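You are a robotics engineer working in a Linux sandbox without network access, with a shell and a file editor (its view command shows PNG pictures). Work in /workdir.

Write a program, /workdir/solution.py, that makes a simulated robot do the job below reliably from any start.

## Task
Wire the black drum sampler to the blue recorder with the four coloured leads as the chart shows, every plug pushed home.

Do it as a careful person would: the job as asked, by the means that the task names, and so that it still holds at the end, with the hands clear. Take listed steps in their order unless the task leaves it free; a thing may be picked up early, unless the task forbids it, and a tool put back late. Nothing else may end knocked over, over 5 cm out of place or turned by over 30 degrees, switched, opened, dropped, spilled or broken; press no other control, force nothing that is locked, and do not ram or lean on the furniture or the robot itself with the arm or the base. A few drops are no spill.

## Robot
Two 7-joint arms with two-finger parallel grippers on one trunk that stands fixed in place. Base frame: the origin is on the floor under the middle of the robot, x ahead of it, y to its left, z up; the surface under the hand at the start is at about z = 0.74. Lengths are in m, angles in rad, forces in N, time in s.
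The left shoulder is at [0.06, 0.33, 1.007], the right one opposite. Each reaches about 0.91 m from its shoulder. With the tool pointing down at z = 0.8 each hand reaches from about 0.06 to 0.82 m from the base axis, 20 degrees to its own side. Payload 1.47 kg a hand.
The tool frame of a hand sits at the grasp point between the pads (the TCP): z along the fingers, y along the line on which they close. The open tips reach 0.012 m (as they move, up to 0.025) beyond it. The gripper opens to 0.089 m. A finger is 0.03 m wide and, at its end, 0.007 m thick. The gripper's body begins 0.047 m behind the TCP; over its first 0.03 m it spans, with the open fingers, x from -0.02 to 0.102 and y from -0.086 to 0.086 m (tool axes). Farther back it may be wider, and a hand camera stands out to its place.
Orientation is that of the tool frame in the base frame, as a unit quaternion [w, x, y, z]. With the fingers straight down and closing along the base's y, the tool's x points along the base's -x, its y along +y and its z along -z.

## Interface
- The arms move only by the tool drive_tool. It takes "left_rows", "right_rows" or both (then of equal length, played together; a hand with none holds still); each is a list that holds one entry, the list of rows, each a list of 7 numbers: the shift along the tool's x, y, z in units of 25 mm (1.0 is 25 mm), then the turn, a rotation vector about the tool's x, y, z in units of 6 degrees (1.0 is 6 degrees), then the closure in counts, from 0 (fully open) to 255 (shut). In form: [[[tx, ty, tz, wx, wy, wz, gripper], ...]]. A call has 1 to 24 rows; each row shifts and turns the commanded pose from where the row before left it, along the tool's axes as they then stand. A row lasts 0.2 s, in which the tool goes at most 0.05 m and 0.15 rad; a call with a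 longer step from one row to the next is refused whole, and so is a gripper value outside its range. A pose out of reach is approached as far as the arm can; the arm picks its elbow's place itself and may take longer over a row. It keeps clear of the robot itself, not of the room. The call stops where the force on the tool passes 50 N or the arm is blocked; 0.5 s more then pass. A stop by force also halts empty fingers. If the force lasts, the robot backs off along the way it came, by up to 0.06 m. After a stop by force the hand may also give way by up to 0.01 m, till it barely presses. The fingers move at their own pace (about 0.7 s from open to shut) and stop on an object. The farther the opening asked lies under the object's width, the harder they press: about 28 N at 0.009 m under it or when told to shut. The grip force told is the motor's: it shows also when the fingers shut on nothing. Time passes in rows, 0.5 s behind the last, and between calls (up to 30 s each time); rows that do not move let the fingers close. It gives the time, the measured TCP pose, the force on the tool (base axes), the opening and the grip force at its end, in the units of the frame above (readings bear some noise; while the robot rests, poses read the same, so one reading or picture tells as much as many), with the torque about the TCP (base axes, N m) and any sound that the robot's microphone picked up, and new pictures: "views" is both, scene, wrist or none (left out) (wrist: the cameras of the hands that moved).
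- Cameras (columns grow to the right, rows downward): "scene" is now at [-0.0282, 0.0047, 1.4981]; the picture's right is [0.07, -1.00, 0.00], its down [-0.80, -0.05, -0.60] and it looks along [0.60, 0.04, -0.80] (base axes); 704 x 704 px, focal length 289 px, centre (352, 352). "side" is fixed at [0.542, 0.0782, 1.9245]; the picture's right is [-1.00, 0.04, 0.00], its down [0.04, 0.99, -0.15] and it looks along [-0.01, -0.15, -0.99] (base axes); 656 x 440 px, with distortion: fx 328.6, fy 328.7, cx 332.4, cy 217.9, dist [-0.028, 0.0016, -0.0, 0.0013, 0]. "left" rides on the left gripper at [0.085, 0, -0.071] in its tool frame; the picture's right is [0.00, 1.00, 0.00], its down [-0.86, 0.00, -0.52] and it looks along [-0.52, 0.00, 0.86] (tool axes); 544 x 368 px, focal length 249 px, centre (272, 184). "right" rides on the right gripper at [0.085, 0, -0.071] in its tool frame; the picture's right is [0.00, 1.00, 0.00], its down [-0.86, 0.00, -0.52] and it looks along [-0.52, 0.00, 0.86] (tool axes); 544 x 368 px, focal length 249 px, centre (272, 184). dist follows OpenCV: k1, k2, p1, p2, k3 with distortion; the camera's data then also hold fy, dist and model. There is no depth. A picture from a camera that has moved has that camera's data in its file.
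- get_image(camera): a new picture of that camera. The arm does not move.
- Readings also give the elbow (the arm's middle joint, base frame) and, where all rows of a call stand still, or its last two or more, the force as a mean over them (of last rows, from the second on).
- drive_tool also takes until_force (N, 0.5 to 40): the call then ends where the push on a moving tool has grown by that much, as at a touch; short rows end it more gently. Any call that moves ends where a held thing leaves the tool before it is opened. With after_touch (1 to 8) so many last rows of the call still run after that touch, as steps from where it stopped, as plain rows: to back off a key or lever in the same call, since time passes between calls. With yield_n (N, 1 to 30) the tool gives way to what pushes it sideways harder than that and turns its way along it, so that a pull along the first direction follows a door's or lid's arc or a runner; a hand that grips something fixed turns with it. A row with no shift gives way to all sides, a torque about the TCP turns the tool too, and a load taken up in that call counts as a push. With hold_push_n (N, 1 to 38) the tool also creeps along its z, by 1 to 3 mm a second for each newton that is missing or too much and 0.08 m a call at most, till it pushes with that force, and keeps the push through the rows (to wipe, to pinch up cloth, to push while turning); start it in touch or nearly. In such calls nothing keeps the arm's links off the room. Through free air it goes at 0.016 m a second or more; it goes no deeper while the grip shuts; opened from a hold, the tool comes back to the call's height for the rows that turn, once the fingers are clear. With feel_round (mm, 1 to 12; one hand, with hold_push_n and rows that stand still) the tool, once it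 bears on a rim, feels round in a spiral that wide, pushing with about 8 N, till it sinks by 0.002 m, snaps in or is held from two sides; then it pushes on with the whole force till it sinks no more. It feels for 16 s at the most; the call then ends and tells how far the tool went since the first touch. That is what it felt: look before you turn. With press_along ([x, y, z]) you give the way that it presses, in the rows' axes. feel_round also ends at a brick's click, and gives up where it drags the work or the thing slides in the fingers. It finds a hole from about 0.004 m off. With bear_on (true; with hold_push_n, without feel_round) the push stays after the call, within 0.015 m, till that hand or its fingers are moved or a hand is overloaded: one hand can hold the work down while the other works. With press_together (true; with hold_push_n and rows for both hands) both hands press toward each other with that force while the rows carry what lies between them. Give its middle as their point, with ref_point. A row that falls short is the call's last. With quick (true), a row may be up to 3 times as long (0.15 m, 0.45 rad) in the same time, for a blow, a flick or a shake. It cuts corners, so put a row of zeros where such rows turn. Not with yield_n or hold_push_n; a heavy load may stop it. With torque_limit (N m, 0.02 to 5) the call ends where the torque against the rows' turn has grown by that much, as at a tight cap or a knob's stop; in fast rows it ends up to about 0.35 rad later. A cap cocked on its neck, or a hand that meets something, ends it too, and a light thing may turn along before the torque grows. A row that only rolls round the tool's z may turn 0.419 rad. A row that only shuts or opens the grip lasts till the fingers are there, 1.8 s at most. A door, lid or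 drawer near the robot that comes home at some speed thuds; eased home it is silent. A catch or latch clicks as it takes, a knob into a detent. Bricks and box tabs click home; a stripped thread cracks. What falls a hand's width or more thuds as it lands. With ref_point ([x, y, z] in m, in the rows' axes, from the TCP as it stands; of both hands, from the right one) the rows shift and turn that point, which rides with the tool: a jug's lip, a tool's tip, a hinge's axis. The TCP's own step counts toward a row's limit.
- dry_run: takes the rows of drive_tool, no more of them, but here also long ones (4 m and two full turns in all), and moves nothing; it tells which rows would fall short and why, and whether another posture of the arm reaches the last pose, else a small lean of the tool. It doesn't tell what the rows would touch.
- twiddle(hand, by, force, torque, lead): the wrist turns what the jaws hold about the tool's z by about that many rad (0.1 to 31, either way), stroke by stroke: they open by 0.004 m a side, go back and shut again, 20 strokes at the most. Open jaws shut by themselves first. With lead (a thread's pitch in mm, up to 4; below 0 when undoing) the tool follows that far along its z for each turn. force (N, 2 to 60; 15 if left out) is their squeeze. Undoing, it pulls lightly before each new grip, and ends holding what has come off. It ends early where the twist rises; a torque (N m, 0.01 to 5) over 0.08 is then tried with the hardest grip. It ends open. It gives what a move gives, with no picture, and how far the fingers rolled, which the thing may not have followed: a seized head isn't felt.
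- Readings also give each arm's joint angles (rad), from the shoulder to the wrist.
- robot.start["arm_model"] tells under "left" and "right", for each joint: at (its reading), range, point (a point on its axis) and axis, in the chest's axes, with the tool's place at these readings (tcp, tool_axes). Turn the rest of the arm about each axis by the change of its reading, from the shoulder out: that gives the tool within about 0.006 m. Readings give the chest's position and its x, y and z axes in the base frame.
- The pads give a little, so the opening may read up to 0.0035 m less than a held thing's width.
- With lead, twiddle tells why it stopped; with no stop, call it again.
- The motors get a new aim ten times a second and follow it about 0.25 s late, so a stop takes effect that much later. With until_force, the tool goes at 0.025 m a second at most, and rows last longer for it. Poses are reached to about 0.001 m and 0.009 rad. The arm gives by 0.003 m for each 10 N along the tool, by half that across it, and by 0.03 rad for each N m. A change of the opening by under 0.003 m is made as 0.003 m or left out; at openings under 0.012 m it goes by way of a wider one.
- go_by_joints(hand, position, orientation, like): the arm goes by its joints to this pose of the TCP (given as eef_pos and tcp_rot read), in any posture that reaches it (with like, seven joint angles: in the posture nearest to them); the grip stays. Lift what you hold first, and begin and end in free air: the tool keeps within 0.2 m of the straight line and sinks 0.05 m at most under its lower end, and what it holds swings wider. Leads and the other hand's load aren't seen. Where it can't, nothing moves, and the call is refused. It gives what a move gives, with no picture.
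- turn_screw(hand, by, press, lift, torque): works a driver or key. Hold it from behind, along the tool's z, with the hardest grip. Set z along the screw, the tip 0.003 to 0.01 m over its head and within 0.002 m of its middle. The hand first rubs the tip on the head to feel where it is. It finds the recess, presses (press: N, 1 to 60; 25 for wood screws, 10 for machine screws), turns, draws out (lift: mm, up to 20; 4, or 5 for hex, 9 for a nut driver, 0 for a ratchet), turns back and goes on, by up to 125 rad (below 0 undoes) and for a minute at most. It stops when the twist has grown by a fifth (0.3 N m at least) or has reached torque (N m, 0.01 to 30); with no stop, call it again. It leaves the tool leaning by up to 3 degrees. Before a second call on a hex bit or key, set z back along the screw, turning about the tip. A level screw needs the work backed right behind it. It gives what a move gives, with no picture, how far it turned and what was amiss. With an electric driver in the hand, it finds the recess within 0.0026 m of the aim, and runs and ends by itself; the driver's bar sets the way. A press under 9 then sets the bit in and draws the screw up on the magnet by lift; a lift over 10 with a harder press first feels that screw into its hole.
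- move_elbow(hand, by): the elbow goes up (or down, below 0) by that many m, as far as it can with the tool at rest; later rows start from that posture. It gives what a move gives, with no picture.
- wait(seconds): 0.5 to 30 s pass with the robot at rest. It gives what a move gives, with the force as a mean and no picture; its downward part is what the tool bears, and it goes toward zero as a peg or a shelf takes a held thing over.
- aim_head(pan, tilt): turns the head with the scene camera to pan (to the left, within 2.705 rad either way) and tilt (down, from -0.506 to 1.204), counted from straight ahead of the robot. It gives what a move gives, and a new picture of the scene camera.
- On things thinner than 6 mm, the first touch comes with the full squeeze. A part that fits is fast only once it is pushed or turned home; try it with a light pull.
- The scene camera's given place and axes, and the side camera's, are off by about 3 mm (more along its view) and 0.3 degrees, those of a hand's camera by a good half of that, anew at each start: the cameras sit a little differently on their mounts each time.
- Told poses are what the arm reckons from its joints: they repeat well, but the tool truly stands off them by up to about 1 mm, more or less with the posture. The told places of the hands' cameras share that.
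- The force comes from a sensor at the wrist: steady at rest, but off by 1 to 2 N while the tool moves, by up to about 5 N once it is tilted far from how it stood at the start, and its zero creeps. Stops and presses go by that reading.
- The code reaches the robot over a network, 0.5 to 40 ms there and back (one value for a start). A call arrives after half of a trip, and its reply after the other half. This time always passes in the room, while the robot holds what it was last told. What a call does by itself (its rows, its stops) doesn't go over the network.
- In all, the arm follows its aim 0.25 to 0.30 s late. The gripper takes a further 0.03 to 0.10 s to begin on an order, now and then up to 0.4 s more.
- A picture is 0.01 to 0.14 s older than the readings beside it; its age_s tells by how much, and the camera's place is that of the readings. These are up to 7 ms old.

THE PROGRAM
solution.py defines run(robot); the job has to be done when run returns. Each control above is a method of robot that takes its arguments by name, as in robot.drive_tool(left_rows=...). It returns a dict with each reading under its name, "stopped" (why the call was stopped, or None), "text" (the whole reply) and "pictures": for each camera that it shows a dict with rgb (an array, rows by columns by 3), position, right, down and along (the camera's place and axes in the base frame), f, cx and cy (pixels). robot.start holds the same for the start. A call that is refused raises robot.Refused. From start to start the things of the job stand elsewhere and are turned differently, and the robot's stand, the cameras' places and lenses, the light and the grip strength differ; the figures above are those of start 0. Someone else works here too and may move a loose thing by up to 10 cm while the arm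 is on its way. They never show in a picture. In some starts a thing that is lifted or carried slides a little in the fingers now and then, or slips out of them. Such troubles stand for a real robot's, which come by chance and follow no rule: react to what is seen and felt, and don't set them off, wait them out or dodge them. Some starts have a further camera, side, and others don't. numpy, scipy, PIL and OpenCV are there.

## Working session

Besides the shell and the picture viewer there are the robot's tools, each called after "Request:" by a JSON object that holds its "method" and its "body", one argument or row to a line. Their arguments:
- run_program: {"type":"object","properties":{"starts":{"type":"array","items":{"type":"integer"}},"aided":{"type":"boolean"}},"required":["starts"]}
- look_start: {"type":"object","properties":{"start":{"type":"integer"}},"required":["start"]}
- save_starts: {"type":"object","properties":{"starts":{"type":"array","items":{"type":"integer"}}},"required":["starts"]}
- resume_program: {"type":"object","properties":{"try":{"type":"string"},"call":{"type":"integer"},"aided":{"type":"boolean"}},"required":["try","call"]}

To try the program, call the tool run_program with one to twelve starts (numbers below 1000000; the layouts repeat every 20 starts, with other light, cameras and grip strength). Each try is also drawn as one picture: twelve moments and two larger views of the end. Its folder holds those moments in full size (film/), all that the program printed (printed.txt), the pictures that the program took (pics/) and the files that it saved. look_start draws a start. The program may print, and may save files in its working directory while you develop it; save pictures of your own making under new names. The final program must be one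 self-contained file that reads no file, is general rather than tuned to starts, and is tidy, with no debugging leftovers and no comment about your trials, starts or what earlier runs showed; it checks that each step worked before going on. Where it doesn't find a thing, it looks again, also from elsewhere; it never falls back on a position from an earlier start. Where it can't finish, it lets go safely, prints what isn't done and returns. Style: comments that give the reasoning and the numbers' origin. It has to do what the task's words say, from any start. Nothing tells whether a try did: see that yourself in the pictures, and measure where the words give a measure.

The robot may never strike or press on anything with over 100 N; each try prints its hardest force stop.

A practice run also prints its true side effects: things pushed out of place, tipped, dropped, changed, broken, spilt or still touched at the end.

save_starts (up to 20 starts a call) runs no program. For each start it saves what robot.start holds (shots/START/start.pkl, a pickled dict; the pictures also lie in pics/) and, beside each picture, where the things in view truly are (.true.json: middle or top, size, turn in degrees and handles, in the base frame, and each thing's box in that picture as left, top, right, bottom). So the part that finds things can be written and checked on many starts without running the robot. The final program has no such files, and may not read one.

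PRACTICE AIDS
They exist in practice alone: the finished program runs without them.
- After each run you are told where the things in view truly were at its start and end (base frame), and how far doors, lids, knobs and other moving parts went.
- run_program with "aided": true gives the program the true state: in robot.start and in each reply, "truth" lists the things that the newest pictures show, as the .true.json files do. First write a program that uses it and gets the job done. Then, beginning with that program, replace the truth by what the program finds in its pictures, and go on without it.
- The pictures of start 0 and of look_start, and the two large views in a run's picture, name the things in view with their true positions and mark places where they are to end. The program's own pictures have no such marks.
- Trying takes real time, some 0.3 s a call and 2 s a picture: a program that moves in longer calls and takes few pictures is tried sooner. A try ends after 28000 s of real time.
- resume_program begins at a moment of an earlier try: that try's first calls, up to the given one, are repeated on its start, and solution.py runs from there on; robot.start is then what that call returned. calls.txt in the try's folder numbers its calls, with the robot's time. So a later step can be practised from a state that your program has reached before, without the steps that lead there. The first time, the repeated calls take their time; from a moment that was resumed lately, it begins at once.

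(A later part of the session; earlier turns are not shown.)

```bash
cd /workdir && md5sum solution.py tmp/final_d.py && md5sum runs/06[78]_start*/solution.py | cut -d' ' -f1 | sort | uniq -c
echo "tries with retries:"; grep -l "trying again" runs/06[78]_start*/printed.txt | wc -l
cat runs/06[78]_start*/printed.txt | sed -E 's/^[a-z]+ lead: //' | sort | uniq -c | sort -rn
echo "not done / not sure:"; grep -cE "Not done|Not sure" runs/06[78]_start*/printed.txt | grep -v ':0' || echo none
awk 'length>120' solution.py | wc -l; grep -nE "truth|pickle|open\(|^\s*(log|record|check_plug)\(" solution.py || echo "no aids or file reads"; sed -n 975,1135p solution.py
```

```text
7bc00b063900dc869330e9917c55d09e  solution.py
7bc00b063900dc869330e9917c55d09e  tmp/final_d.py
     24 7bc00b063900dc869330e9917c55d09e
tries with retries:
9
     12 no way was found to take the plug; trying again
      9 the fingers did not get down to the table; trying again
      4 the lead is caught, or its way out of reach; trying again
      3 the fingers shut on nothing; trying again
      2 the pin did not find the jack; trying again
      1 the left hand did not get where it should: out of reach; trying again
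not done / not sure:
none
0
no aids or file reads
        lane = self.middle[0] - (0.09 if len(self.open_boxes(colour)) == 2 else 0.125)
        lifted = shifted(start, (CARRY_Z - PLUG_Z) * Z)
        back = shifted(lifted, min(lane - lifted[0][0], 0) * X)
        over = hold.tool(np.array([lane, ready[1], CARRY_Z]), yaw, roll)
        return [lifted, back, over, hold.tool(ready + 0.015 * Z, yaw, roll), hold.tool(ready, yaw, roll)]

    def insertions(self, plug, box, clutter, spare=0.0, others=None):
        """The ways in which one hand may take a plug by its barrel and push it home, the plainest first."""
        if plug in self.loose and self.pinned(plug):
            return
        others = self.other_plugs(plug) if others is None else others
        point = plug.at(GRIP_AT)
        ways = sorted(itertools.product((0, 0.2, -0.2, 0.4, -0.4), (0, 0.14, 0.28)), key=lambda w: abs(w[0]) + w[1])
        for hand, (skew, pitch) in itertools.product(self.nearer_first(point), ways):
            grip = Grip(hand, BARREL_R, skew, pitch)
            pose = grip.pose(point, plug.yaw)
            if (not self.fits(grip, [pose, shifted(pose, HOVER * Z)], others, 0.006 + spare)
                    or self.clutter(grip, plug.colour, plug.table, point, plug.yaw, spare) > clutter):
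                continue
            # Leaning toward its own shoulder, a hand reaches farther across.
            for roll in (0.0, -0.25 * hand.side, -0.5 * hand.side):
                path = self.carry_path(hand, pose, Hold(pitch, pose, point), plug.colour, box, roll)
                pushed = shifted(path[-1], (READY + PIN_LENGTH + 0.01) * X)
                if hand.may_reach(pushed) and self.fits(grip, path, [], 0.004):
                    yield Insertion(plug, grip, point, plug.yaw, [pose, *path, pushed], box, roll)
                    break

    def handles(self, plug, clutter):
        """Among other cords only the barrel will do: it is so thick that the fingers pinch nothing else."""
        barrel = Handle(0.0, BARREL_R, plug.at(GRIP_AT), plug.yaw)
        if clutter > CLEAR:
            return [barrel]
        cord = [Handle(length, CORD_R, point, yaw)
                for length, point, yaw in plug.table.cord(plug.colour, plug.at(0), plug.yaw)]
        return [barrel, Handle(0.0, PIN_R, plug.at(PIN_AT), plug.yaw), *cord]

    def grips(self, plug, handle, clutter):
        """The plainest grips on a handle that have room."""
        _, radius, point, yaw = handle
        skews = (0, 0.35, -0.35, 0.7, -0.7) if radius == CORD_R else (0, 0.35, -0.35)
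        # Close to a box, the gripper's body has to lean away from it.  The fingers then reach the table
        # with one corner only, which would miss the short pin.
        leans = [(0, 0.14)] if radius == PIN_R else [(0, 0.14), (-0.4, 0.4)]
        hands = self.nearer_first(point)
        grips = (Grip(hand, radius, skew + flip, pitch) for pitches in leans
                 for skew, flip, pitch, hand in itertools.product(skews, (0, np.pi), pitches, hands))
        others = self.other_plugs(plug)
        roomy = (grip for grip in grips if self.clutter(grip, plug.colour, plug.table, point, yaw) <= clutter
                 and self.fits(grip, [grip.pose(point, yaw)], others, 0.008))
        return list(itertools.islice(roomy, 8)) if self.edge_room(point) > FINGER_HALF / 2 else []

    def leeway(self, colour, handle):
        """How far a handle may go from the lead's plug that is in, with 0.06 of cord left for its bends."""
        return max(CORD_LENGTH - handle.behind - 0.06, np.linalg.norm(handle.point - self.anchor(colour)))

    def drawing(self, plug, handle, grips, shift, turn):
        """The plan, if there is one, in which one of these grips moves the handle so."""
        _, _, point, yaw = handle
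        # Cords that lie on the table are passed just over them, those that hang at carrying height.
        high = any(self.among_cords(plug.colour, point + part * shift) for part in (0, 0.5, 1))
        lift = (CARRY_Z - PLUG_Z if high else DRAW_LIFT) * Z
        for grip in grips:
            start, end = grip.pose(point, yaw), grip.pose(point + shift, yaw + turn)
            path = [start, shifted(start, lift), shifted(end, lift), end, shifted(end, HOVER * Z)]
            if self.fits(grip, path, [], 0.006) and clearance(path, grip.gap, self.plugged(0.0)) > 0:
                yield Draw(plug, grip, point, yaw, path, plug.moved(point, shift, turn).middle)
                break

    def draws(self, plug, box, clutter):
        """The ways to draw a plug to where it can be taken; short ways, and grips close to the plug, first.

        The cord is stiff and the plug slides easily, so it goes along much as if it were fixed to the
        fingers.  That holds for any way within 0.05 of the plug, and for a pull up to 0.2 from it.
        """
        others, anchor = self.other_plugs(plug), self.anchor(plug.colour)
        options = []
        for handle in self.handles(plug, clutter):
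            near = handle.behind < 0.05
            grips = self.grips(plug, handle, clutter) if handle.behind < 0.2 else []
            if not grips:
                continue
            # The costs count as lengths of way.  A pull is better than a push, an upright hand than a leaning one.
            cost = 0.5 * handle.behind + (0.06 if abs(grips[0].pitch) > 0.2 else 0)
            pull = bearing(handle.point - plug.middle) if handle.behind else plug.yaw
            options += [(cost + length + 0.07 * abs(turn) + 0.02 * abs(way),
                         handle, grips, length * heading(pull + way), turn)
                        for length in (0.04, 0.07, 0.1, 0.14, 0.18, 0.23)
                        for way in (np.arange(-5, 7) * np.pi / 6 if near else np.arange(-2, 3) * 0.3)
                        for turn in ((0, 0.8, -0.8, 1.6, -1.6) if near else (0,))]
        options.sort(key=lambda option: option[0])
        # The plug's new place is only a guess, so it should have room to spare.
        for spare, (_, handle, grips, shift, turn) in itertools.product((0.018, 0.006), options):
            drawn, end = plug.moved(handle.point, shift, turn), handle.point + shift
            # Nothing comes within 0.05 of the table's edge, or gets farther back or out than the leads lie.
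            if (min(map(self.edge_room, (end, drawn.at(0), drawn.at(BARREL_END)))) < 0.05
                    or drawn.middle[0] - self.middle[0] > 0.2 or abs(drawn.middle[1] - self.middle[1]) > 0.42
                    or anchor is not None and np.linalg.norm(end - anchor) > self.leeway(plug.colour, handle)):
                continue
            swept = np.array([plug.moved(handle.point, part * shift, part * turn).at(along)
                              for part in np.linspace(0.2, 1, 9) for along in np.linspace(0, PLUG_LENGTH, 5)])
            if (all(solid.distance(swept) > 0 for solid in self.solids + others)
                    and any(self.insertions(drawn, box, CLEAR, spare, others))):
                yield from self.drawing(plug, handle, grips, shift, turn)

    def hauls(self, plug, _box, clutter):
        """The ways to pull a lead toward the open table beside the boxes, however its plug may then lie.

        With one plug in, the cord is also followed from that end; so the loose one needn't be seen.
        """
        colour, anchor = plug.colour, self.anchor(plug.colour)
        handles = self.handles(plug, clutter) if plug.score else []
        if anchor is not None:
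            # The first 0.15 of it hang in the air.
            handles += [Handle(CORD_LENGTH - length, CORD_R, point, yaw)
                        for length, point, yaw in plug.table.cord(colour, anchor, 0.0) if length > 0.15]
        side = np.sign((plug.middle if anchor is None else anchor)[1] - self.middle[1])
        spot = np.array([self.middle[0] - 0.09, self.middle[1] + 0.36 * side, PLUG_Z])
        for handle in sorted(handles, key=lambda handle: handle.behind):
            end = spot
            if anchor is not None:
                end = anchor + (spot - anchor) * min(self.leeway(colour, handle) / np.linalg.norm(spot - anchor), 1)
            shift = (end - handle.point) * (1, 1, 0)
            grips = self.grips(plug, handle, min(clutter, CLEAR) if handle.behind else clutter)
            for turn in np.clip(-plug.yaw, -1.6, 1.6) * np.array([1, 0.5, 0] if handle.behind < 0.05 else [0]):
                if np.linalg.norm(shift) + 0.07 * abs(turn) > 0.05:
                    yield from self.drawing(plug, handle, grips, shift, turn)

    def hoists(self, plug, _box, clutter):
        """The ways to bring up a plug that isn't seen, and whose cord runs over the table's front edge.

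        Drawn along the table, it would slide back.  So the cord is taken at the edge, lifted, swung over
        what holds the lead, and laid down toward the open table.  If the barrel catches under the edge,
        the slack is laid down there and then; the next lift clears it.
        """
        anchor = self.hanger(plug.colour)
        side = np.sign(anchor[1] - self.middle[1])
        ways = np.array([(-1, 0.2 * side, 1), (0.15, 0.3 * side, 1), (0.1, side, 0.8), (-0.15, side, 0)])
        for inside in (0.012, 0.035):
            at_edge = np.array([self.middle[0] - FRONT_EDGE + inside, anchor[1], PLUG_Z])
            point, yaw = plug.table.cord_near(plug.colour, at_edge, 0.0, 0.25)
            if point is None:
                return
            # The cord's bends at the plug and at the fingers take up 0.04 of it.
            radius = min(np.linalg.norm(point - anchor) - 0.04, 0.18)
            arc = anchor + radius * ways / np.linalg.norm(ways, axis=1, keepdims=True)
            # Even a taut cord lets the fingers rise straight to a little over the jack's height.
            shifts = [0.055 * Z, *(arc - point)]
            for grip in self.grips(plug, Handle(0.0, CORD_R, point, yaw), clutter):
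                start, end = grip.pose(point, yaw), grip.pose(arc[-1], yaw)
                path = [start, *(shifted(start, shift) for shift in shifts), end, shifted(end, HOVER * Z)]
                if self.fits(grip, path, [], 0.006) and clearance(path, grip.gap, self.plugged(0.0)) > 0:
                    yield Draw(plug, grip, point, yaw, path, anchor - 0.08 * X)
                    break


# ---------------------------------------------------------------------------------------------
# The job

MOST_PUSH = 42       # one more step then reaches the 45 N that a push fit may need; the robot stops at 50 N
BY_TOUCH = 3         # after so many setbacks with a lead, a doubtful picture no longer holds the hand back
MOST_SETBACKS = 24   # for one lead; after each third of them, the other leads get their turn
```

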